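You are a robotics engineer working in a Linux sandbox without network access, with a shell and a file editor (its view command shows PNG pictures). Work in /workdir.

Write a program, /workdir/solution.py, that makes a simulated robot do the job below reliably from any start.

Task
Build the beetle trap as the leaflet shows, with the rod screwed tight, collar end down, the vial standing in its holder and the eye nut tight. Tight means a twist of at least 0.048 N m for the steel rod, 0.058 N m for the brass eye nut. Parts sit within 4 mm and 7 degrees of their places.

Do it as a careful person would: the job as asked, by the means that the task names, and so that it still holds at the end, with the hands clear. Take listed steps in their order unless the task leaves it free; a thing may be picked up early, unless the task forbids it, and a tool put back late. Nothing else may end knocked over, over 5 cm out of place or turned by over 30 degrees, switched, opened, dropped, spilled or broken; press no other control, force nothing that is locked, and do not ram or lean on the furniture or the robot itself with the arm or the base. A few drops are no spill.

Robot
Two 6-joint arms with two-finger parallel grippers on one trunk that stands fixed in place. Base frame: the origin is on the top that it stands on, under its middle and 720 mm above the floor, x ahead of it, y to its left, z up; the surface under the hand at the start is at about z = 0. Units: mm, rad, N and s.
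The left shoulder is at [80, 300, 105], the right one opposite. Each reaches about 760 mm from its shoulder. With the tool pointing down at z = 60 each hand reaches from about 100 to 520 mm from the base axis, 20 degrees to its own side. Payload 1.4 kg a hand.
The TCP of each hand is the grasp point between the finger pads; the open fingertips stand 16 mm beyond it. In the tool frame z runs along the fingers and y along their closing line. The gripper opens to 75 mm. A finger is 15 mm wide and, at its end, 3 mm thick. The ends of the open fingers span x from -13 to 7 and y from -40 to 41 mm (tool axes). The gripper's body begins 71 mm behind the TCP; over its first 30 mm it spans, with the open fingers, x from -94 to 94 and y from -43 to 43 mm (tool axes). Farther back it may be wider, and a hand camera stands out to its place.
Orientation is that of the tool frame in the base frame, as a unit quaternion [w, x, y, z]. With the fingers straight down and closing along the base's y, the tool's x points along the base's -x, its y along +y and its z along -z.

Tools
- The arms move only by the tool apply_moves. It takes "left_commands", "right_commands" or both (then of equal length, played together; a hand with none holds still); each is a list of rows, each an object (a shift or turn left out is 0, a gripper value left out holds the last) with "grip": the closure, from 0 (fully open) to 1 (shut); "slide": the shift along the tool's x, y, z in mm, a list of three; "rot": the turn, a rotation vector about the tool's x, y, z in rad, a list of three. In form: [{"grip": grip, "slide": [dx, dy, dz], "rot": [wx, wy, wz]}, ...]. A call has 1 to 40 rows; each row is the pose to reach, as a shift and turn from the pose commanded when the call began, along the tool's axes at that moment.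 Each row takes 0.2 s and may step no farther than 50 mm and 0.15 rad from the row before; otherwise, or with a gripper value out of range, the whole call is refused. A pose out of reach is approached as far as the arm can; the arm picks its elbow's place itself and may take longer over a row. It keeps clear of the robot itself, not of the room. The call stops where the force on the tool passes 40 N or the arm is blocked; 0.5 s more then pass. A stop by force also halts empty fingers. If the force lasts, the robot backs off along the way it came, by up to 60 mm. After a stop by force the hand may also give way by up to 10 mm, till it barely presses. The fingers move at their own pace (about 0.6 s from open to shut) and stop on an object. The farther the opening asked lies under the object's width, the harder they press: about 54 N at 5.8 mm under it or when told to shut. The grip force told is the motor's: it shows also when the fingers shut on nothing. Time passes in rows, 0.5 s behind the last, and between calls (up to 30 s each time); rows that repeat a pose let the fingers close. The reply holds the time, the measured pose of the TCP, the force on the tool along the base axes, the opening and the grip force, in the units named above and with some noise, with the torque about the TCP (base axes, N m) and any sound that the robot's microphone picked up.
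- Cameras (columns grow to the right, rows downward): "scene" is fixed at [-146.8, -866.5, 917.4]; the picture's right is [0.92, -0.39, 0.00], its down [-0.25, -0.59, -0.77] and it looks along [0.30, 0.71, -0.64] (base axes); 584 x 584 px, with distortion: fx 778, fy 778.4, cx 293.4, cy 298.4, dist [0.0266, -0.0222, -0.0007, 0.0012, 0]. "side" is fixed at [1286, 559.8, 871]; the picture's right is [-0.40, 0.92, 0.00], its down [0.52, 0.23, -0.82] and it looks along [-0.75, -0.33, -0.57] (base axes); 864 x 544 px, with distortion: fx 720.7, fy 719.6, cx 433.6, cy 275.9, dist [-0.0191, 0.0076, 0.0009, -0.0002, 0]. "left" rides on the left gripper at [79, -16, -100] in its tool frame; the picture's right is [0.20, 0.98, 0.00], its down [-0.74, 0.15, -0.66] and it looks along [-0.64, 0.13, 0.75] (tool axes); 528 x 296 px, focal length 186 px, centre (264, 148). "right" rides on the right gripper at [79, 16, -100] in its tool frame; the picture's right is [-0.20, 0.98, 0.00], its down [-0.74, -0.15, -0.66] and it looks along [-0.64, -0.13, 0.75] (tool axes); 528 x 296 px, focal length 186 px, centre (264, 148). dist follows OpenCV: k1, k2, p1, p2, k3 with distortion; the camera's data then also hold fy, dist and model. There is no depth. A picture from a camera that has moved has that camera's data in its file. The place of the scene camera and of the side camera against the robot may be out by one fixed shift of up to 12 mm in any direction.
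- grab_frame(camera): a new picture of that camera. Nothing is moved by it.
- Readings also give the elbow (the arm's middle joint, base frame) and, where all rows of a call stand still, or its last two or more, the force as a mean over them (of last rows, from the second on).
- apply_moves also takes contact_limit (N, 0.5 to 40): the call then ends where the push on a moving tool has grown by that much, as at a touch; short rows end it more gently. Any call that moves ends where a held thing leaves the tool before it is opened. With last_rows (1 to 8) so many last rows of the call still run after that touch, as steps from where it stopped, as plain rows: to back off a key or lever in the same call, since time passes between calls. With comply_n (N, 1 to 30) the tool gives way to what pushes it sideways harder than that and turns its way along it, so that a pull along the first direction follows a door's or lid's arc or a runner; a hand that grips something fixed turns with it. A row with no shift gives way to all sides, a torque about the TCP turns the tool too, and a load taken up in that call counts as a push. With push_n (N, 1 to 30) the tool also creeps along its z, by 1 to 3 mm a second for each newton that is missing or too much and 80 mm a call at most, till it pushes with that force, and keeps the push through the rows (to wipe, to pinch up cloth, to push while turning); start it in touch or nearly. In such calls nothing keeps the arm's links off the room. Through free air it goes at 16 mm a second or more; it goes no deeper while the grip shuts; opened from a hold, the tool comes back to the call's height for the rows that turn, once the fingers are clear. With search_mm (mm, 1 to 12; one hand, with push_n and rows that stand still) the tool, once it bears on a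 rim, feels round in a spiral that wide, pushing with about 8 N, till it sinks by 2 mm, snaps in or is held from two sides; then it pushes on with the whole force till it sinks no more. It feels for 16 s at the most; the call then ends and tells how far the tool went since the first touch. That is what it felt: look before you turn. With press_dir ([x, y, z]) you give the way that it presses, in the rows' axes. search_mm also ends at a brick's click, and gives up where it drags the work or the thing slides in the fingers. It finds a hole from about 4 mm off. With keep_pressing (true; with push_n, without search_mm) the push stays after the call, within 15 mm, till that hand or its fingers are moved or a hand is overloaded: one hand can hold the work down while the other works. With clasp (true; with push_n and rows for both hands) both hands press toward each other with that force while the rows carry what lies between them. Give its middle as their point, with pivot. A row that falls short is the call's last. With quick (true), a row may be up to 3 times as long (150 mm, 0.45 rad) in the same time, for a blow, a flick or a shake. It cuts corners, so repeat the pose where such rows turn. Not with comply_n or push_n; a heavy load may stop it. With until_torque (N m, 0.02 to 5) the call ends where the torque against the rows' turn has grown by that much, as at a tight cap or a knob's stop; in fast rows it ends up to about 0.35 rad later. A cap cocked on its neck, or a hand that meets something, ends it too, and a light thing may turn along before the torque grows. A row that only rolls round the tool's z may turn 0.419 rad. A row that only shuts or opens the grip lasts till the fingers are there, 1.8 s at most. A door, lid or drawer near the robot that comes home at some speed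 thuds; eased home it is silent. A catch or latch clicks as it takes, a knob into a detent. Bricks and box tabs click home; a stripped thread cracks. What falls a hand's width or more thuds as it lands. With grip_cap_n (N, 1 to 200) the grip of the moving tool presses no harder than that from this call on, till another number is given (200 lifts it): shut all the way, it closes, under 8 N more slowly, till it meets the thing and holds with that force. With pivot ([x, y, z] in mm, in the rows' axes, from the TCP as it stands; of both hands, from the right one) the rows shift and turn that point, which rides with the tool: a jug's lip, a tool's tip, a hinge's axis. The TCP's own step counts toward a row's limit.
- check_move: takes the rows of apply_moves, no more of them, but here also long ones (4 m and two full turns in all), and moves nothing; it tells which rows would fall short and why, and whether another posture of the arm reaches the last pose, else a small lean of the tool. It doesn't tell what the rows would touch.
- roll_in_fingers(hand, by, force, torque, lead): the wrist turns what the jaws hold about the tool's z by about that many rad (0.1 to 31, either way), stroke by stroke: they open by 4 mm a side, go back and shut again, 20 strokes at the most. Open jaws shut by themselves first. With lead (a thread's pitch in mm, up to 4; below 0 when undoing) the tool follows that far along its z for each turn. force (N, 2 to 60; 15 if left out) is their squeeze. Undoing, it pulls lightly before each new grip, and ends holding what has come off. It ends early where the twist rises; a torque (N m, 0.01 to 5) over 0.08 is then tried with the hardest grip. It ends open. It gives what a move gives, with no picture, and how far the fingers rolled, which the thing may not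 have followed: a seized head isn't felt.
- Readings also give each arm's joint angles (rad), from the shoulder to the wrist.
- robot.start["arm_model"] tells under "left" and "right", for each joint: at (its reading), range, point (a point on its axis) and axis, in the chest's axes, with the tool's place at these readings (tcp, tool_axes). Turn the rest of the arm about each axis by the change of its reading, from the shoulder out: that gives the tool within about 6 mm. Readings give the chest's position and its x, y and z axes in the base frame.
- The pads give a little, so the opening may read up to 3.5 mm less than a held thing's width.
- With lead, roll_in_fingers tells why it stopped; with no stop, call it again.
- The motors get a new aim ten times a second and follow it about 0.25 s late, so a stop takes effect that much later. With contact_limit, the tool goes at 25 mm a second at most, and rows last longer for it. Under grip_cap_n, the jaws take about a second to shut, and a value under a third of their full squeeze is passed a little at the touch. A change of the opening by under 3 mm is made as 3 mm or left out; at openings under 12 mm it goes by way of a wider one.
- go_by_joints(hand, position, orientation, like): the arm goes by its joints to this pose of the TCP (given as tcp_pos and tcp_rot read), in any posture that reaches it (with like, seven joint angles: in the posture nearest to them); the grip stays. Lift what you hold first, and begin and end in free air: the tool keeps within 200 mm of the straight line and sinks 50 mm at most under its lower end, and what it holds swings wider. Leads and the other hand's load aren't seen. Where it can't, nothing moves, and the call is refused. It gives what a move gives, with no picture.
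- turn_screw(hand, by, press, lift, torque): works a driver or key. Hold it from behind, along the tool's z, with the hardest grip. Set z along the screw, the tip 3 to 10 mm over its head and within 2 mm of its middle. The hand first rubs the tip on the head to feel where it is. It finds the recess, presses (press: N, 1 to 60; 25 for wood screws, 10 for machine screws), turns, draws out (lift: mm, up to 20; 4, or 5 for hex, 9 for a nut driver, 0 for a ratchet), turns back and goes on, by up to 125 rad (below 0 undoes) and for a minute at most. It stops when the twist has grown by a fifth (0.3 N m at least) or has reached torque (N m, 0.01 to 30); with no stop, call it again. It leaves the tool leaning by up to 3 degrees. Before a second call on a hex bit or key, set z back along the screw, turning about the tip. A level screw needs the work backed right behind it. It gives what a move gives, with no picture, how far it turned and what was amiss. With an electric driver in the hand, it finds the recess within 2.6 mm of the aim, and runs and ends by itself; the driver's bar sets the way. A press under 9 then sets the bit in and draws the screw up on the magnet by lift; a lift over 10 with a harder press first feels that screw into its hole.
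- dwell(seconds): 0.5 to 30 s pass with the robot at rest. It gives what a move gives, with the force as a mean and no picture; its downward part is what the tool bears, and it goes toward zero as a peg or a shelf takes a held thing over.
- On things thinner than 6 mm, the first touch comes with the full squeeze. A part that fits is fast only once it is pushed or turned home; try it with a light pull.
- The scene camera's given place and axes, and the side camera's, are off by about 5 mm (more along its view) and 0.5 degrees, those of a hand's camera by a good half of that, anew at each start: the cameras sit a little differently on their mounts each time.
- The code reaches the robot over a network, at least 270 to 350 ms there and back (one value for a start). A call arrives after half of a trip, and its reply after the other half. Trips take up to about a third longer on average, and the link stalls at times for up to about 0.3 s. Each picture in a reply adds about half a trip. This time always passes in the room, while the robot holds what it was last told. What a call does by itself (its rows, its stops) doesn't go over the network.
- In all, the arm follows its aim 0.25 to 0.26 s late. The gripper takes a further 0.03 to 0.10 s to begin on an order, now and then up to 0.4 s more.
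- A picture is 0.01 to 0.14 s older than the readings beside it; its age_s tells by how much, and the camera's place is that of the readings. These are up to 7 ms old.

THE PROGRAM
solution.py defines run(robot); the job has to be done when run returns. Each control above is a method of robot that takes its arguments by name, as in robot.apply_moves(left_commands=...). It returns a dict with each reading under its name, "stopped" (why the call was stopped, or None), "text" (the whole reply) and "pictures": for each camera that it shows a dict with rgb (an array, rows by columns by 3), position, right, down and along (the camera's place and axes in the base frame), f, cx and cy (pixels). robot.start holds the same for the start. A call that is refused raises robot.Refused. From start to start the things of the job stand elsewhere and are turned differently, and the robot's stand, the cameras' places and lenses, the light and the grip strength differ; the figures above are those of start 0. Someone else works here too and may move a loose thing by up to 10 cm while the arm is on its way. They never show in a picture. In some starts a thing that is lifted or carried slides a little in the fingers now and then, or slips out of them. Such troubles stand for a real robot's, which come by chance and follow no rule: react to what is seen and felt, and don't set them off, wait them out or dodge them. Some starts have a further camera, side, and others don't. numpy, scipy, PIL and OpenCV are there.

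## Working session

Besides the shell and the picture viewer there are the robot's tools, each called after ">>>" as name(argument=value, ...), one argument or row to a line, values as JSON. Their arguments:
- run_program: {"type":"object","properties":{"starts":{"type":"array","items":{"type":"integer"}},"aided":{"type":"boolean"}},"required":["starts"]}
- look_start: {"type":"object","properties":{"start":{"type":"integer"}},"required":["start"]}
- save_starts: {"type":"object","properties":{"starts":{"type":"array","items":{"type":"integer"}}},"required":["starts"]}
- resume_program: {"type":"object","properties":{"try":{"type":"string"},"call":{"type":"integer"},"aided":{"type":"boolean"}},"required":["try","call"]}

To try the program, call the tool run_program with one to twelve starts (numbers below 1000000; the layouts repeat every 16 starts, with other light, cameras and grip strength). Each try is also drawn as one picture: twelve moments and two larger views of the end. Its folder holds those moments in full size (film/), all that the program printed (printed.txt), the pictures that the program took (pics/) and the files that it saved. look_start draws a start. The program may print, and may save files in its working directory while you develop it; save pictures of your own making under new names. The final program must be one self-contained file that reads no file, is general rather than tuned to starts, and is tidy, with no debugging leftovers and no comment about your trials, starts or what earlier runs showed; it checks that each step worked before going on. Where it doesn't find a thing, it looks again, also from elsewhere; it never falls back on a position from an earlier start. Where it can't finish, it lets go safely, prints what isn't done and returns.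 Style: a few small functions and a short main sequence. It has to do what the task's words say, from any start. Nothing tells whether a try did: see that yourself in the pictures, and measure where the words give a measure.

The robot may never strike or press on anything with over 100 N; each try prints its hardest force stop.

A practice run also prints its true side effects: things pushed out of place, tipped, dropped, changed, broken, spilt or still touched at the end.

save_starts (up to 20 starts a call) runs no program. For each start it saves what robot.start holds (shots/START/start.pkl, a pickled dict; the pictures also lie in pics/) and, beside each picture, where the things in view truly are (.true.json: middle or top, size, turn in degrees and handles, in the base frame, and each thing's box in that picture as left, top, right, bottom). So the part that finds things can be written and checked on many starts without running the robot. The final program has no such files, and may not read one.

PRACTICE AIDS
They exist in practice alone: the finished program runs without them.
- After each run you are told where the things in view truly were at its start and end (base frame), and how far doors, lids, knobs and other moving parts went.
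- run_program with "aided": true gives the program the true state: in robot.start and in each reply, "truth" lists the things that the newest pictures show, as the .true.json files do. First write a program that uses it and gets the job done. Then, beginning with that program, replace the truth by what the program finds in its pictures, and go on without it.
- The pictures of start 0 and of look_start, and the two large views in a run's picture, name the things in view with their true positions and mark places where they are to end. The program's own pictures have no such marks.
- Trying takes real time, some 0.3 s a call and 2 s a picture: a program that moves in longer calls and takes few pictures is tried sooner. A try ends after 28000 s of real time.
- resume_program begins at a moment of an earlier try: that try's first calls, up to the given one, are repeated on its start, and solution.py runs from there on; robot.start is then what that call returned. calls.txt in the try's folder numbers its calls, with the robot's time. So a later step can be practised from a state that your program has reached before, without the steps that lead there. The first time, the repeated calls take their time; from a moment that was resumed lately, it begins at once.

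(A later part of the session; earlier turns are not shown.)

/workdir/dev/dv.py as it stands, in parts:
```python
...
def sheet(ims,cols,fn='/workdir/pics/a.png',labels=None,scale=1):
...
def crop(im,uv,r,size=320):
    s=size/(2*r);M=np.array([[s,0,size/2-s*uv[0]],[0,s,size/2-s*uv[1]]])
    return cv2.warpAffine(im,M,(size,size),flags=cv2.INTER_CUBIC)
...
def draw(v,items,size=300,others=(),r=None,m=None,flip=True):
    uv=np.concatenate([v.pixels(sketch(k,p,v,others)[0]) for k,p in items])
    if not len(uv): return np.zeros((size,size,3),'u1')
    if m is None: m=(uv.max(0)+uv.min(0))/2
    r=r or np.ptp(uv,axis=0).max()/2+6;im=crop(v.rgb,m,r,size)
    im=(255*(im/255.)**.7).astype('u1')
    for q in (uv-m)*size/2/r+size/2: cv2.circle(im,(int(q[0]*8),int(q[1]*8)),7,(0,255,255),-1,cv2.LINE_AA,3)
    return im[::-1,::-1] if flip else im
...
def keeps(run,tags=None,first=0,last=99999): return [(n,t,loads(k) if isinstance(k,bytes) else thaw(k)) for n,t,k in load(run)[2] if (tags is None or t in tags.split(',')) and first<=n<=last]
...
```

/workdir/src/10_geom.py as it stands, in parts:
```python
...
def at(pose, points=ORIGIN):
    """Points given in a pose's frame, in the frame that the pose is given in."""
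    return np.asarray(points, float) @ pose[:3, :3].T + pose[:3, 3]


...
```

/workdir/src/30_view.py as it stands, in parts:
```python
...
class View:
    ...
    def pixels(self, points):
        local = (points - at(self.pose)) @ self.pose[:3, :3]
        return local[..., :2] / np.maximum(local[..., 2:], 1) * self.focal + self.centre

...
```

>>> run_program(
  starts=[4,6,7,8,9,10,11,12,13,14,15,18],
  aided=true,
)

```text
start 4: the program ran to its end; ended at 1608 s after 781 calls; force stops 0; side effects: none; picture: runs/031_start4/film.png
truly, at the start (base frame, mm): white collecting cup middle [294.0, 119.0, 25.0], turned -177.0 degrees; green strainer middle [142.0, -3.0, 8.0], turned -61.0 degrees; black spacer middle [249.0, 37.0, 8.0], turned -148.0 degrees; red funnel middle [149.0, 191.0, 16.0], turned 86.0 degrees; black spacer middle [302.0, 28.0, 8.0], turned -28.0 degrees; red funnel middle [315.0, 384.0, 24.0], turned 105.0 degrees; black spacer middle [231.0, -188.0, 16.0], turned -32.0 degrees; red funnel middle [507.0, 551.0, 16.0], turned 14.0 degrees; yellow lure holder middle [517.0, -280.0, 19.0], turned -122.0 degrees; brown lure vial middle [296.0, -201.0, 24.0], turned -47.0 degrees; white rain roof middle [414.0, -19.0, 19.0], turned 179.0 degrees; steel rod middle [367.0, 271.0, 24.0], turned -90.0 degrees; brass eye nut middle [394.0, -182.0, 17.0], turned 115.0 degrees; funnel board middle [365.0, 360.0, 15.0], turned -90.0 degrees; roof board middle [365.0, -130.0, 15.0], turned -90.0 degrees; beetle trap leaflet middle [616.0, 115.0, 133.0], turned -90.0 degrees
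truly, at the end (base frame, mm): white collecting cup middle [307.0, 110.0, 25.0], turned 68.0 degrees; green strainer middle [307.0, 110.0, 33.0], turned -46.0 degrees; black spacer middle [307.0, 110.0, 97.0], turned -177.0 degrees; red funnel middle [307.0, 110.0, 168.0], turned 55.0 degrees; black spacer middle [306.0, 109.0, 49.0], turned -37.0 degrees; red funnel middle [306.0, 110.0, 121.0], turned 28.0 degrees; black spacer middle [306.0, 110.0, 145.0], turned 2.0 degrees; red funnel middle [306.0, 110.0, 73.0], turned -74.0 degrees; yellow lure holder middle [291.0, 110.0, 203.0], turned -180.0 degrees; brown lure vial middle [280.0, 110.0, 204.0], turned -32.0 degrees; white rain roof middle [307.0, 110.0, 233.0], turned 179.0 degrees; steel rod middle [307.0, 110.0, 133.0], turned 120.0 degrees; brass eye nut middle [307.0, 110.0, 266.0], turned -53.0 degrees; funnel board middle [365.0, 360.0, 15.0], turned -90.0 degrees; corn mill crank middle [160.0, -579.0, 185.0], turned to -0.0 degrees (shut 0.0, open 360.0); roof board middle [365.0, -130.0, 15.0], turned -90.0 degrees
truly, parts that move: corn mill crank turns from 0 (shut) to 360 (open) degrees: -0 at the start, -0 to -0 on the way, -0 at the end
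Trouble: the rod is not to be seen over the trap.
Trouble: the left arm finds no way to [144.  83. 174.].
Trouble: the left arm finds no way to [157.  70. 187.].

start 6: the program ran to its end; ended at 406 s after 168 calls; force stops 0; side effects: none; picture: runs/031_start6/film.png
truly, at the start (base frame, mm): white collecting cup middle [329.0, 25.0, 25.0], turned 124.0 degrees; green strainer middle [377.0, -409.0, 8.0], turned 153.0 degrees; black spacer middle [219.0, -139.0, 16.0], turned 61.0 degrees; red funnel middle [130.0, 78.0, 16.0], turned 86.0 degrees; black spacer middle [230.0, -76.0, 8.0], turned 106.0 degrees; red funnel middle [318.0, 289.0, 24.0], turned 6.0 degrees; black spacer middle [232.0, -291.0, 16.0], turned 168.0 degrees; red funnel middle [465.0, 446.0, 16.0], turned 49.0 degrees; yellow lure holder middle [154.0, -383.0, 19.0], turned -70.0 degrees; brown lure vial middle [285.0, -386.0, 9.0], turned 2.0 degrees; white rain roof middle [430.0, -185.0, 19.0], turned -90.0 degrees; steel rod middle [367.0, 171.0, 24.0], turned -90.0 degrees; brass eye nut middle [227.0, -251.0, 17.0], turned 55.0 degrees; funnel board middle [365.0, 260.0, 15.0], turned -90.0 degrees; roof board middle [365.0, -230.0, 15.0], turned -90.0 degrees; beetle trap leaflet middle [616.0, 15.0, 133.0], turned -90.0 degrees
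truly, at the end (base frame, mm): white collecting cup middle [348.0, -65.0, 49.0], turned -20.0 degrees; green strainer middle [377.0, -409.0, 8.0], turned 153.0 degrees; black spacer middle [219.0, -139.0, 16.0], turned 61.0 degrees; red funnel middle [130.0, 78.0, 16.0], turned 86.0 degrees; black spacer middle [230.0, -76.0, 8.0], turned 106.0 degrees; red funnel middle [318.0, 289.0, 24.0], turned 6.0 degrees; black spacer middle [232.0, -291.0, 16.0], turned 168.0 degrees; red funnel middle [465.0, 446.0, 16.0], turned 49.0 degrees; yellow lure holder middle [154.0, -383.0, 19.0], turned -70.0 degrees; brown lure vial middle [285.0, -386.0, 9.0], turned 2.0 degrees; white rain roof middle [430.0, -185.0, 19.0], turned -90.0 degrees; steel rod middle [310.0, -170.0, 56.0], turned -17.0 degrees; brass eye nut middle [227.0, -251.0, 17.0], turned 55.0 degrees; funnel board middle [365.0, 260.0, 15.0], turned -90.0 degrees; roof board middle [365.0, -230.0, 15.0], turned -90.0 degrees; corn mill crank middle [160.0, -679.0, 185.0], turned to -0.0 degrees (shut 0.0, open 360.0)
truly, parts that move: corn mill crank turns from 0 (shut) to 360 (open) degrees: -0 at the start, -0 to -0 on the way, -0 at the end; mailer right inner wall turns from 90 (shut) to 0 (open) degrees: 0 at the start, 0 to 0 on the way, 0 at the end
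Trouble: the rod is not to be seen in its place.
Trouble: no hand gets at the rod.
Trouble: the trap is not to be seen.
Trouble: no hand gets at the rod.
Trouble: the trap is not to be seen.
Trouble: no hand gets at the rod.

start 7: the program ran to its end; ended at 411 s after 184 calls; force stops 0; side effects: none; picture: runs/031_start7/film.png
truly, at the start (base frame, mm): white collecting cup middle [323.0, 13.0, 25.0], turned 99.0 degrees; green strainer middle [145.0, -396.0, 8.0], turned 48.0 degrees; black spacer middle [506.0, -406.0, 8.0], turned -98.0 degrees; red funnel middle [127.0, 140.0, 16.0], turned 122.0 degrees; black spacer middle [408.0, -341.0, 16.0], turned 173.0 degrees; red funnel middle [365.0, 252.0, 24.0], turned -90.0 degrees; black spacer middle [256.0, -378.0, 8.0], turned -44.0 degrees; red funnel middle [467.0, 375.0, 24.0], turned -96.0 degrees; yellow lure holder middle [193.0, -111.0, 23.0], turned 132.0 degrees; brown lure vial middle [293.0, -295.0, 24.0], turned -166.0 degrees; white rain roof middle [437.0, -145.0, 19.0], turned 84.0 degrees; steel rod middle [367.0, 171.0, 24.0], turned -90.0 degrees; brass eye nut middle [491.0, -268.0, 17.0], turned 143.0 degrees; funnel board middle [365.0, 260.0, 15.0], turned -90.0 degrees; roof board middle [365.0, -230.0, 15.0], turned -90.0 degrees; beetle trap leaflet middle [616.0, 15.0, 133.0], turned -90.0 degrees
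truly, at the end (base frame, mm): white collecting cup middle [282.0, -66.0, 49.0], turned 143.0 degrees; green strainer middle [145.0, -396.0, 8.0], turned 48.0 degrees; black spacer middle [506.0, -406.0, 8.0], turned -98.0 degrees; red funnel middle [127.0, 140.0, 16.0], turned 122.0 degrees; black spacer middle [408.0, -341.0, 16.0], turned 173.0 degrees; red funnel middle [365.0, 252.0, 24.0], turned -90.0 degrees; black spacer middle [256.0, -378.0, 8.0], turned -44.0 degrees; red funnel middle [467.0, 375.0, 24.0], turned -96.0 degrees; yellow lure holder middle [193.0, -111.0, 23.0], turned 132.0 degrees; brown lure vial middle [293.0, -295.0, 24.0], turned -166.0 degrees; white rain roof middle [437.0, -145.0, 19.0], turned 84.0 degrees; steel rod middle [225.0, -162.0, 56.0], turned 150.0 degrees; brass eye nut middle [491.0, -268.0, 17.0], turned 143.0 degrees; roof board middle [365.0, -230.0, 15.0], turned -90.0 degrees; corn mill crank middle [160.0, -679.0, 185.0], turned to -0.0 degrees (shut 0.0, open 360.0)
truly, parts that move: corn mill crank turns from 0 (shut) to 360 (open) degrees: -0 at the start, -0 to -0 on the way, -0 at the end
Trouble: the rod is not to be seen in its place.
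Trouble: the rod has been moved.
Trouble: the trap is not to be seen.
Trouble: the rod has been moved.
Trouble: the trap is not to be seen.
Trouble: the rod has been moved.

start 8: the program ran to its end; ended at 1588 s after 768 calls; force stops 0; side effects: none; picture: runs/031_start8/film.png
truly, at the start (base frame, mm): white collecting cup middle [373.0, -102.0, 25.0], turned 52.0 degrees; green strainer middle [141.0, -473.0, 8.0], turned 168.0 degrees; black spacer middle [387.0, -400.0, 16.0], turned -94.0 degrees; red funnel middle [199.0, 185.0, 22.0], turned 164.0 degrees; black spacer middle [214.0, -115.0, 8.0], turned -169.0 degrees; red funnel middle [405.0, 161.0, 24.0], turned -94.0 degrees; black spacer middle [294.0, -484.0, 8.0], turned 166.0 degrees; red funnel middle [421.0, 359.0, 16.0], turned 61.0 degrees; yellow lure holder middle [137.0, -229.0, 19.0], turned 179.0 degrees; brown lure vial middle [228.0, -481.0, 16.0], turned 29.0 degrees; white rain roof middle [443.0, -287.0, 19.0], turned -90.0 degrees; steel rod middle [367.0, 71.0, 24.0], turned -90.0 degrees; brass eye nut middle [304.0, -369.0, 17.0], turned -23.0 degrees; roof board middle [365.0, -330.0, 15.0], turned -90.0 degrees; funnel board middle [365.0, 160.0, 15.0], turned -90.0 degrees; beetle trap leaflet middle [616.0, -85.0, 133.0], turned -90.0 degrees
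truly, at the end (base frame, mm): white collecting cup middle [374.0, -110.0, 25.0], turned -108.0 degrees; green strainer middle [373.0, -109.0, 33.0], turned -171.0 degrees; black spacer middle [374.0, -110.0, 49.0], turned -155.0 degrees; red funnel middle [374.0, -110.0, 169.0], turned 39.0 degrees; black spacer middle [374.0, -109.0, 97.0], turned 117.0 degrees; red funnel middle [373.0, -110.0, 121.0], turned 157.0 degrees; black spacer middle [374.0, -110.0, 145.0], turned 162.0 degrees; red funnel middle [374.0, -110.0, 73.0], turned -137.0 degrees; yellow lure holder middle [363.0, -98.0, 203.0], turned 131.0 degrees; brown lure vial middle [356.0, -90.0, 204.0], turned 23.0 degrees; white rain roof middle [374.0, -110.0, 233.0], turned -140.0 degrees; steel rod middle [374.0, -110.0, 133.0], turned 54.0 degrees; brass eye nut middle [374.0, -109.0, 266.0], turned -115.0 degrees; roof board middle [365.0, -330.0, 15.0], turned -90.0 degrees; funnel board middle [365.0, 160.0, 15.0], turned -90.0 degrees; beetle trap leaflet middle [616.0, -85.0, 133.0], turned -90.0 degrees
truly, parts that move: corn mill crank turns from 0 (shut) to 360 (open) degrees: -0 at the start, -0 to -0 on the way, -0 at the end
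Trouble: the right arm finds no way to [301. -66.  82.].

start 9: the program ran to its end; ended at 1605 s after 791 calls; force stops 0; side effects: none; picture: runs/031_start9/film.png
truly, at the start (base frame, mm): white collecting cup middle [329.0, -158.0, 25.0], turned -60.0 degrees; green strainer middle [394.0, -532.0, 16.0], turned 148.0 degrees; black spacer middle [276.0, -262.0, 8.0], turned 149.0 degrees; red funnel middle [194.0, 182.0, 21.0], turned -27.0 degrees; black spacer middle [585.0, -432.0, 8.0], turned -18.0 degrees; red funnel middle [329.0, 107.0, 24.0], turned -88.0 degrees; black spacer middle [243.0, -525.0, 16.0], turned -90.0 degrees; red funnel middle [445.0, 197.0, 21.0], turned 0.0 degrees; yellow lure holder middle [75.0, -511.0, 19.0], turned 108.0 degrees; brown lure vial middle [314.0, -549.0, 24.0], turned 101.0 degrees; white rain roof middle [430.0, -385.0, 19.0], turned -90.0 degrees; steel rod middle [367.0, -29.0, 24.0], turned -90.0 degrees; brass eye nut middle [368.0, -617.0, 9.0], turned 92.0 degrees; corn mill crank middle [160.0, -879.0, 185.0], turned to -0.0 degrees (shut 0.0, open 360.0); funnel board middle [365.0, 60.0, 15.0], turned -90.0 degrees; roof board middle [365.0, -430.0, 15.0], turned -90.0 degrees
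truly, at the end (base frame, mm): white collecting cup middle [328.0, -152.0, 25.0], turned 92.0 degrees; green strainer middle [328.0, -152.0, 33.0], turned 72.0 degrees; black spacer middle [328.0, -151.0, 49.0], turned 49.0 degrees; red funnel middle [328.0, -152.0, 168.0], turned 148.0 degrees; black spacer middle [328.0, -151.0, 145.0], turned -135.0 degrees; red funnel middle [328.0, -152.0, 121.0], turned 105.0 degrees; black spacer middle [328.0, -151.0, 97.0], turned -153.0 degrees; red funnel middle [328.0, -152.0, 73.0], turned 164.0 degrees; yellow lure holder middle [336.0, -138.0, 203.0], turned 61.0 degrees; brown lure vial middle [341.0, -128.0, 204.0], turned 33.0 degrees; white rain roof middle [328.0, -152.0, 233.0], turned 82.0 degrees; steel rod middle [328.0, -152.0, 133.0], turned 6.0 degrees; brass eye nut middle [328.0, -152.0, 266.0], turned -152.0 degrees; roof board middle [365.0, -430.0, 15.0], turned -90.0 degrees; beetle trap leaflet middle [616.0, -185.0, 133.0], turned -90.0 degrees; funnel board middle [365.0, 61.0, 15.0], turned -90.0 degrees
truly, parts that move: corn mill crank turns from 0 (shut) to 360 (open) degrees: -0 at the start, -0 to -0 on the way, -0 at the end
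Trouble: the right arm finds no way to [ 320. -267.   42.].
Trouble: the right arm finds no way to [ 301. -323.  176.].

start 10: the program ran to its end; ended at 424 s after 172 calls; force stops 0; side effects: none; picture: runs/031_start10/film.png
truly, at the start (base frame, mm): white collecting cup middle [382.0, 87.0, 25.0], turned -107.0 degrees; green strainer middle [76.0, -86.0, 8.0], turned -172.0 degrees; black spacer middle [260.0, -328.0, 8.0], turned 146.0 degrees; red funnel middle [211.0, 412.0, 24.0], turned -36.0 degrees; black spacer middle [232.0, 81.0, 8.0], turned -150.0 degrees; red funnel middle [365.0, 352.0, 24.0], turned -90.0 degrees; black spacer middle [266.0, -225.0, 16.0], turned -94.0 degrees; red funnel middle [460.0, 422.0, 24.0], turned -90.0 degrees; yellow lure holder middle [159.0, -105.0, 19.0], turned -50.0 degrees; brown lure vial middle [278.0, -189.0, 24.0], turned 0.0 degrees; white rain roof middle [430.0, -85.0, 19.0], turned -90.0 degrees; steel rod middle [367.0, 271.0, 24.0], turned -90.0 degrees; brass eye nut middle [425.0, -304.0, 9.0], turned 79.0 degrees; funnel board middle [365.0, 360.0, 15.0], turned -90.0 degrees; roof board middle [365.0, -130.0, 15.0], turned -90.0 degrees; beetle trap leaflet middle [616.0, 115.0, 133.0], turned -90.0 degrees
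truly, at the end (base frame, mm): white collecting cup middle [383.0, 88.0, 25.0], turned -113.0 degrees; green strainer middle [76.0, -86.0, 8.0], turned -172.0 degrees; black spacer middle [260.0, -328.0, 8.0], turned 146.0 degrees; red funnel middle [211.0, 412.0, 24.0], turned -36.0 degrees; black spacer middle [232.0, 81.0, 8.0], turned -150.0 degrees; red funnel middle [365.0, 352.0, 24.0], turned -90.0 degrees; black spacer middle [266.0, -225.0, 16.0], turned -94.0 degrees; red funnel middle [460.0, 422.0, 24.0], turned -90.0 degrees; yellow lure holder middle [159.0, -105.0, 19.0], turned -50.0 degrees; brown lure vial middle [278.0, -189.0, 24.0], turned 0.0 degrees; white rain roof middle [430.0, -85.0, 19.0], turned -90.0 degrees; steel rod middle [383.0, 88.0, 136.0], turned -167.0 degrees; brass eye nut middle [425.0, -304.0, 9.0], turned 79.0 degrees; funnel board middle [365.0, 360.0, 15.0], turned -90.0 degrees; corn mill crank middle [160.0, -579.0, 185.0], turned to -0.0 degrees (shut 0.0, open 360.0); roof board middle [365.0, -130.0, 15.0], turned -90.0 degrees
truly, parts that move: corn mill crank turns from 0 (shut) to 360 (open) degrees: -0 at the start, -0 to -0 on the way, -0 at the end
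Trouble: the rod is not to be seen in its place.
Trouble: the trap is not to be seen.
Trouble: the left arm finds no way to [358.   7.  64.].
Trouble: the trap is not to be seen.
Trouble: no hand gets at the rod.
Trouble: the trap is not to be seen.
Trouble: no hand gets at the rod.

start 11: the program ran to its end; ended at 1588 s after 804 calls; force stops 0; side effects: none; picture: runs/031_start11/film.png
truly, at the start (base frame, mm): white collecting cup middle [333.0, 159.0, 25.0], turned 100.0 degrees; green strainer middle [303.0, -78.0, 16.0], turned 151.0 degrees; black spacer middle [391.0, 56.0, 8.0], turned 59.0 degrees; red funnel middle [267.0, 422.0, 24.0], turned -90.0 degrees; black spacer middle [426.0, -235.0, 16.0], turned -136.0 degrees; red funnel middle [365.0, 352.0, 24.0], turned -90.0 degrees; black spacer middle [268.0, -241.0, 16.0], turned 148.0 degrees; red funnel middle [377.0, 471.0, 24.0], turned 92.0 degrees; yellow lure holder middle [410.0, -360.0, 19.0], turned -156.0 degrees; brown lure vial middle [314.0, -280.0, 16.0], turned 31.0 degrees; white rain roof middle [430.0, -85.0, 19.0], turned -90.0 degrees; steel rod middle [367.0, 271.0, 24.0], turned -90.0 degrees; brass eye nut middle [195.0, -124.0, 9.0], turned 176.0 degrees; funnel board middle [365.0, 360.0, 15.0], turned -90.0 degrees; roof board middle [365.0, -130.0, 15.0], turned -90.0 degrees; beetle trap leaflet middle [616.0, 115.0, 133.0], turned -90.0 degrees
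truly, at the end (base frame, mm): white collecting cup middle [342.0, 170.0, 25.0], turned 24.0 degrees; green strainer middle [342.0, 170.0, 33.0], turned 147.0 degrees; black spacer middle [342.0, 169.0, 97.0], turned 7.0 degrees; red funnel middle [341.0, 170.0, 169.0], turned 176.0 degrees; black spacer middle [342.0, 169.0, 49.0], turned -98.0 degrees; red funnel middle [342.0, 170.0, 73.0], turned -170.0 degrees; black spacer middle [342.0, 170.0, 145.0], turned 144.0 degrees; red funnel middle [342.0, 170.0, 121.0], turned -32.0 degrees; yellow lure holder middle [334.0, 184.0, 203.0], turned 116.0 degrees; brown lure vial middle [329.0, 194.0, 204.0], turned 36.0 degrees; white rain roof middle [341.0, 169.0, 233.0], turned -112.0 degrees; steel rod middle [342.0, 170.0, 133.0], turned 161.0 degrees; brass eye nut middle [342.0, 170.0, 266.0], turned -46.0 degrees; funnel board middle [365.0, 360.0, 15.0], turned -90.0 degrees; corn mill crank middle [160.0, -579.0, 185.0], turned to -0.0 degrees (shut 0.0, open 360.0); roof board middle [366.0, -130.0, 15.0], turned -90.0 degrees
truly, parts that move: corn mill crank turns from 0 (shut) to 360 (open) degrees: -0 at the start, -0 to -0 on the way, -0 at the end; mailer left inner wall turns from 90 (shut) to 0 (open) degrees: 0 at the start, 0 to 0 on the way, 0 at the end

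start 12: the program ran to its end; ended at 1657 s after 762 calls; force stops 0; side effects: none; picture: runs/031_start12/film.png
truly, at the start (base frame, mm): white collecting cup middle [363.0, 127.0, 25.0], turned 171.0 degrees; green strainer middle [191.0, -338.0, 8.0], turned 116.0 degrees; black spacer middle [176.0, 43.0, 8.0], turned -50.0 degrees; red funnel middle [157.0, 174.0, 16.0], turned -8.0 degrees; black spacer middle [247.0, 61.0, 8.0], turned -76.0 degrees; red funnel middle [344.0, 395.0, 24.0], turned 14.0 degrees; black spacer middle [243.0, -225.0, 16.0], turned -90.0 degrees; red funnel middle [483.0, 504.0, 20.0], turned -84.0 degrees; yellow lure holder middle [480.0, -237.0, 27.0], turned 147.0 degrees; brown lure vial middle [284.0, -218.0, 24.0], turned -55.0 degrees; white rain roof middle [430.0, -85.0, 19.0], turned -90.0 degrees; steel rod middle [367.0, 271.0, 24.0], turned -90.0 degrees; brass eye nut middle [318.0, -305.0, 9.0], turned -15.0 degrees; funnel board middle [365.0, 360.0, 15.0], turned -90.0 degrees; roof board middle [365.0, -130.0, 15.0], turned -90.0 degrees; beetle trap leaflet middle [616.0, 115.0, 133.0], turned -90.0 degrees
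truly, at the end (base frame, mm): white collecting cup middle [375.0, 136.0, 25.0], turned 89.0 degrees; green strainer middle [375.0, 136.0, 33.0], turned 147.0 degrees; black spacer middle [375.0, 136.0, 145.0], turned -49.0 degrees; red funnel middle [375.0, 136.0, 73.0], turned 40.0 degrees; black spacer middle [376.0, 137.0, 97.0], turned -98.0 degrees; red funnel middle [375.0, 136.0, 121.0], turned -60.0 degrees; black spacer middle [375.0, 136.0, 49.0], turned -52.0 degrees; red funnel middle [376.0, 136.0, 169.0], turned -174.0 degrees; yellow lure holder middle [368.0, 150.0, 203.0], turned 120.0 degrees; brown lure vial middle [362.0, 160.0, 204.0], turned -53.0 degrees; white rain roof middle [376.0, 136.0, 233.0], turned -103.0 degrees; steel rod middle [375.0, 136.0, 133.0], turned 158.0 degrees; brass eye nut middle [375.0, 136.0, 266.0], turned -48.0 degrees; funnel board middle [365.0, 360.0, 15.0], turned -90.0 degrees; corn mill crank middle [160.0, -579.0, 185.0], turned to -0.0 degrees (shut 0.0, open 360.0); roof board middle [365.0, -130.0, 15.0], turned -90.0 degrees
truly, parts that move: corn mill crank turns from 0 (shut) to 360 (open) degrees: -0 at the start, -0 to -0 on the way, -0 at the end
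Trouble: the rod is not to be seen in its place.

start 13: the program ran to its end; ended at 1725 s after 782 calls; force stops 0; side effects: none; picture: runs/031_start13/film.png
truly, at the start (base frame, mm): white collecting cup middle [356.0, 26.0, 25.0], turned 133.0 degrees; green strainer middle [379.0, -401.0, 8.0], turned -71.0 degrees; black spacer middle [471.0, -282.0, 16.0], turned 159.0 degrees; red funnel middle [130.0, 110.0, 16.0], turned 123.0 degrees; black spacer middle [460.0, -39.0, 8.0], turned -115.0 degrees; red funnel middle [365.0, 252.0, 24.0], turned -90.0 degrees; black spacer middle [285.0, -287.0, 16.0], turned -74.0 degrees; red funnel middle [357.0, 415.0, 16.0], turned -28.0 degrees; yellow lure holder middle [296.0, -118.0, 27.0], turned 169.0 degrees; brown lure vial middle [227.0, -379.0, 16.0], turned 164.0 degrees; white rain roof middle [440.0, -177.0, 19.0], turned -178.0 degrees; steel rod middle [367.0, 171.0, 24.0], turned -90.0 degrees; brass eye nut middle [215.0, -50.0, 9.0], turned -147.0 degrees; funnel board middle [365.0, 260.0, 15.0], turned -90.0 degrees; roof board middle [365.0, -230.0, 15.0], turned -90.0 degrees; beetle trap leaflet middle [616.0, 15.0, 133.0], turned -90.0 degrees
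truly, at the end (base frame, mm): white collecting cup middle [365.0, 27.0, 25.0], turned -68.0 degrees; green strainer middle [365.0, 27.0, 33.0], turned -140.0 degrees; black spacer middle [365.0, 28.0, 145.0], turned 84.0 degrees; red funnel middle [365.0, 27.0, 121.0], turned -27.0 degrees; black spacer middle [365.0, 27.0, 97.0], turned 136.0 degrees; red funnel middle [365.0, 27.0, 73.0], turned 120.0 degrees; black spacer middle [365.0, 27.0, 49.0], turned -136.0 degrees; red funnel middle [365.0, 27.0, 168.0], turned 149.0 degrees; yellow lure holder middle [379.0, 33.0, 203.0], turned 21.0 degrees; brown lure vial middle [390.0, 37.0, 204.0], turned 158.0 degrees; white rain roof middle [365.0, 27.0, 233.0], turned 86.0 degrees; steel rod middle [365.0, 27.0, 133.0], turned 30.0 degrees; brass eye nut middle [365.0, 27.0, 266.0], turned -155.0 degrees; funnel board middle [365.0, 261.0, 15.0], turned -90.0 degrees; roof board middle [365.0, -230.0, 15.0], turned -90.0 degrees; corn mill crank middle [160.0, -679.0, 185.0], turned to -0.0 degrees (shut 0.0, open 360.0)
truly, parts that move: corn mill crank turns from 0 (shut) to 360 (open) degrees: -0 at the start, -0 to -0 on the way, -0 at the end; mailer right inner wall turns from 90 (shut) to 0 (open) degrees: 0 at the start, 0 to 0 on the way, 0 at the end

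start 14: the program ran to its end; ended at 1663 s after 858 calls; force stops 0; side effects: none; picture: runs/031_start14/film.png
truly, at the start (base frame, mm): white collecting cup middle [319.0, 1.0, 25.0], turned 143.0 degrees; green strainer middle [186.0, -47.0, 8.0], turned 107.0 degrees; black spacer middle [354.0, -419.0, 8.0], turned -43.0 degrees; red funnel middle [130.0, 130.0, 16.0], turned -4.0 degrees; black spacer middle [449.0, -37.0, 8.0], turned 115.0 degrees; red funnel middle [395.0, 260.0, 24.0], turned -84.0 degrees; black spacer middle [233.0, -383.0, 8.0], turned 155.0 degrees; red funnel middle [380.0, 393.0, 21.0], turned 103.0 degrees; yellow lure holder middle [407.0, -323.0, 27.0], turned -71.0 degrees; brown lure vial middle [263.0, -318.0, 24.0], turned 140.0 degrees; white rain roof middle [430.0, -185.0, 19.0], turned -90.0 degrees; steel rod middle [367.0, 171.0, 24.0], turned -90.0 degrees; brass eye nut middle [157.0, -173.0, 9.0], turned 20.0 degrees; funnel board middle [365.0, 260.0, 15.0], turned -90.0 degrees; roof board middle [365.0, -230.0, 15.0], turned -90.0 degrees; beetle trap leaflet middle [616.0, 15.0, 133.0], turned -90.0 degrees
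truly, at the end (base frame, mm): white collecting cup middle [321.0, 2.0, 25.0], turned 40.0 degrees; green strainer middle [320.0, 2.0, 33.0], turned 44.0 degrees; black spacer middle [321.0, 3.0, 49.0], turned -13.0 degrees; red funnel middle [321.0, 2.0, 121.0], turned -94.0 degrees; black spacer middle [320.0, 2.0, 97.0], turned 54.0 degrees; red funnel middle [320.0, 2.0, 73.0], turned 172.0 degrees; black spacer middle [322.0, 3.0, 145.0], turned -159.0 degrees; red funnel middle [321.0, 1.0, 169.0], turned -41.0 degrees; yellow lure holder middle [333.0, 11.0, 203.0], turned 36.0 degrees; brown lure vial middle [342.0, 17.0, 204.0], turned 122.0 degrees; white rain roof middle [320.0, 2.0, 233.0], turned -135.0 degrees; steel rod middle [321.0, 2.0, 133.0], turned 114.0 degrees; brass eye nut middle [321.0, 2.0, 266.0], turned -84.0 degrees; funnel board middle [365.0, 260.0, 15.0], turned -90.0 degrees; roof board middle [365.0, -230.0, 15.0], turned -90.0 degrees; corn mill crank middle [160.0, -679.0, 185.0], turned to -0.0 degrees (shut 0.0, open 360.0)
truly, parts that move: corn mill crank turns from 0 (shut) to 360 (open) degrees: -0 at the start, -0 to -0 on the way, -0 at the end
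Trouble: the fingers missed the holder.

start 15: the program ran to its end; ended at 1172 s after 593 calls; force stops 3, the hardest at 45 N; side effects: none; picture: runs/031_start15/film.png
truly, at the start (base frame, mm): white collecting cup middle [300.0, 54.0, 25.0], turned 88.0 degrees; green strainer middle [309.0, -102.0, 16.0], turned -175.0 degrees; black spacer middle [413.0, -295.0, 16.0], turned -72.0 degrees; red funnel middle [198.0, 385.0, 21.0], turned -161.0 degrees; black spacer middle [181.0, 5.0, 8.0], turned 118.0 degrees; red funnel middle [365.0, 302.0, 24.0], turned -90.0 degrees; black spacer middle [243.0, -275.0, 16.0], turned -90.0 degrees; red funnel middle [457.0, 483.0, 16.0], turned 136.0 degrees; yellow lure holder middle [309.0, -396.0, 19.0], turned -139.0 degrees; brown lure vial middle [294.0, -330.0, 16.0], turned -22.0 degrees; white rain roof middle [430.0, -135.0, 19.0], turned -90.0 degrees; steel rod middle [367.0, 221.0, 24.0], turned -90.0 degrees; brass eye nut middle [273.0, -202.0, 17.0], turned 46.0 degrees; funnel board middle [365.0, 310.0, 15.0], turned -90.0 degrees; roof board middle [365.0, -180.0, 15.0], turned -90.0 degrees; beetle trap leaflet middle [616.0, 65.0, 133.0], turned -90.0 degrees
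truly, at the end (base frame, mm): white collecting cup middle [299.0, 52.0, 25.0], turned 16.0 degrees; green strainer middle [300.0, 51.0, 33.0], turned -166.0 degrees; black spacer middle [299.0, 52.0, 144.0], turned -1.0 degrees; red funnel middle [299.0, 52.0, 168.0], turned 48.0 degrees; black spacer middle [299.0, 52.0, 96.0], turned 102.0 degrees; red funnel middle [299.0, 52.0, 73.0], turned -120.0 degrees; black spacer middle [299.0, 52.0, 49.0], turned -60.0 degrees; red funnel middle [300.0, 52.0, 120.0], turned 81.0 degrees; yellow lure holder middle [309.0, -396.0, 19.0], turned -139.0 degrees; brown lure vial middle [294.0, -330.0, 16.0], turned -22.0 degrees; white rain roof middle [405.0, -204.0, 19.0], turned -90.0 degrees; steel rod middle [299.0, 52.0, 133.0], turned 154.0 degrees; brass eye nut middle [273.0, -202.0, 17.0], turned 46.0 degrees; roof board middle [365.0, -180.0, 15.0], turned -90.0 degrees; corn mill crank middle [160.0, -629.0, 185.0], turned to -0.0 degrees (shut 0.0, open 360.0); funnel board middle [365.0, 310.0, 15.0], turned -90.0 degrees
truly, parts that move: corn mill crank turns from 0 (shut) to 360 (open) degrees: -0 at the start, -0 to -0 on the way, -0 at the end; mailer left inner wall turns from 90 (shut) to 0 (open) degrees: 0 at the start, 0 to 0 on the way, 0 at the end
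Trouble: the right arm was stopped near [ 319. -393.   36.].
Trouble: the right arm was stopped near [ 311. -384.   36.].
Trouble: the right arm was stopped near [ 313. -385.   36.].
Trouble: the right arm was stopped near [ 316. -391.   35.].

start 18: the program ran to its end; ended at 298 s after 139 calls; force stops 0; side effects: trap rod is still touched; picture: runs/031_start18/film.png
truly, at the start (base frame, mm): white collecting cup middle [296.0, 97.0, 25.0], turned -54.0 degrees; green strainer middle [113.0, -106.0, 8.0], turned -84.0 degrees; black spacer middle [286.0, -86.0, 16.0], turned 142.0 degrees; red funnel middle [237.0, 371.0, 24.0], turned -132.0 degrees; black spacer middle [287.0, -130.0, 16.0], turned -30.0 degrees; red funnel middle [365.0, 302.0, 24.0], turned -90.0 degrees; black spacer middle [302.0, -330.0, 8.0], turned 91.0 degrees; red funnel middle [434.0, 423.0, 24.0], turned 109.0 degrees; yellow lure holder middle [500.0, -316.0, 24.0], turned -96.0 degrees; brown lure vial middle [267.0, -281.0, 24.0], turned -34.0 degrees; white rain roof middle [430.0, -135.0, 19.0], turned -90.0 degrees; steel rod middle [367.0, 221.0, 24.0], turned -90.0 degrees; brass eye nut middle [481.0, -10.0, 9.0], turned -169.0 degrees; funnel board middle [365.0, 310.0, 15.0], turned -90.0 degrees; roof board middle [365.0, -180.0, 15.0], turned -90.0 degrees; beetle trap leaflet middle [616.0, 65.0, 133.0], turned -90.0 degrees
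truly, at the end (base frame, mm): white collecting cup middle [221.0, 112.0, 25.0], turned -56.0 degrees; green strainer middle [113.0, -106.0, 8.0], turned -84.0 degrees; black spacer middle [286.0, -86.0, 16.0], turned 142.0 degrees; red funnel middle [237.0, 371.0, 24.0], turned -132.0 degrees; black spacer middle [287.0, -130.0, 16.0], turned -30.0 degrees; red funnel middle [365.0, 302.0, 24.0], turned -90.0 degrees; black spacer middle [302.0, -330.0, 8.0], turned 91.0 degrees; red funnel middle [434.0, 423.0, 24.0], turned 109.0 degrees; yellow lure holder middle [500.0, -316.0, 24.0], turned -96.0 degrees; brown lure vial middle [267.0, -281.0, 24.0], turned -34.0 degrees; white rain roof middle [430.0, -135.0, 19.0], turned -90.0 degrees; steel rod middle [219.0, 114.0, 206.0], turned -133.0 degrees; brass eye nut middle [481.0, -10.0, 9.0], turned -169.0 degrees; funnel board middle [365.0, 310.0, 15.0], turned -90.0 degrees; mailer right inner wall middle [295.0, 103.0, -212.0], turned to 0.0 degrees (shut 90.0, open 0.0); mailer right outer wall middle [295.0, 182.0, -212.0], turned to 0.0 degrees (shut 90.0, open 0.0)
truly, parts that move: corn mill crank turns from 0 (shut) to 360 (open) degrees: -0 at the start, -0 to -0 on the way, -0 at the end; mailer right inner wall turns from 90 (shut) to 0 (open) degrees: 0 at the start, 0 to 0 on the way, 0 at the end; mailer right outer wall turns from 90 (shut) to 0 (open) degrees: 0 at the start, 0 to 0 on the way, 0 at the end
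Trouble: the rod is not to be seen over the trap.
Trouble: the rod is not to be seen over the trap.
Trouble: the left arm can't reach [324. 230.  46.].
Trouble: the rod is not to be seen over the trap.
Trouble: the rod is not to be seen over the trap.
```

```bash
cd /workdir; sed -i "s/elif k in('TROUBLE','REFUSED','spy','find_trap','tightened','searching','!'): show=True/elif k=='find_trap': show=float(l.split()[3])<.5 or max(map(abs,B[0]))>6\n        elif k=='spy': show=prev=='TROUBLE' and len(l)>60\n        elif k in('TROUBLE','REFUSED','searching','!'): show=True;l=re.sub(r\"', \\\\d+\\\\)|\\\\('|Trouble\",'',l)/; s/^        if show: print/        prev=k\n        if show: print/" an; for s in 6 7 10 18; do ./an 031_start$s/ | head -14; done; ./an 031_start15/
```

```text
(no output)
```

```bash
cd /workdir && ./py - <<'E'
from dv import *
I=[];L=[]
for s in (6,7,10,12):
    for n,t,k in keeps(f'031_start{s}','standing')[:3]:
        sh,p=k['items'][0]
        v=k['v'][0];m=v.pixels(at(p,15*Z))
        I+=[(255*(crop(v.rgb,m,45,200)/255.)**.7).astype('u1')[::-1,::-1],draw(v,k['items'],200,k['items'],45,m)];L+=['',f'{s} {n}']
sheet(I,6,labels=L)
E
```

```text
(no output)
```

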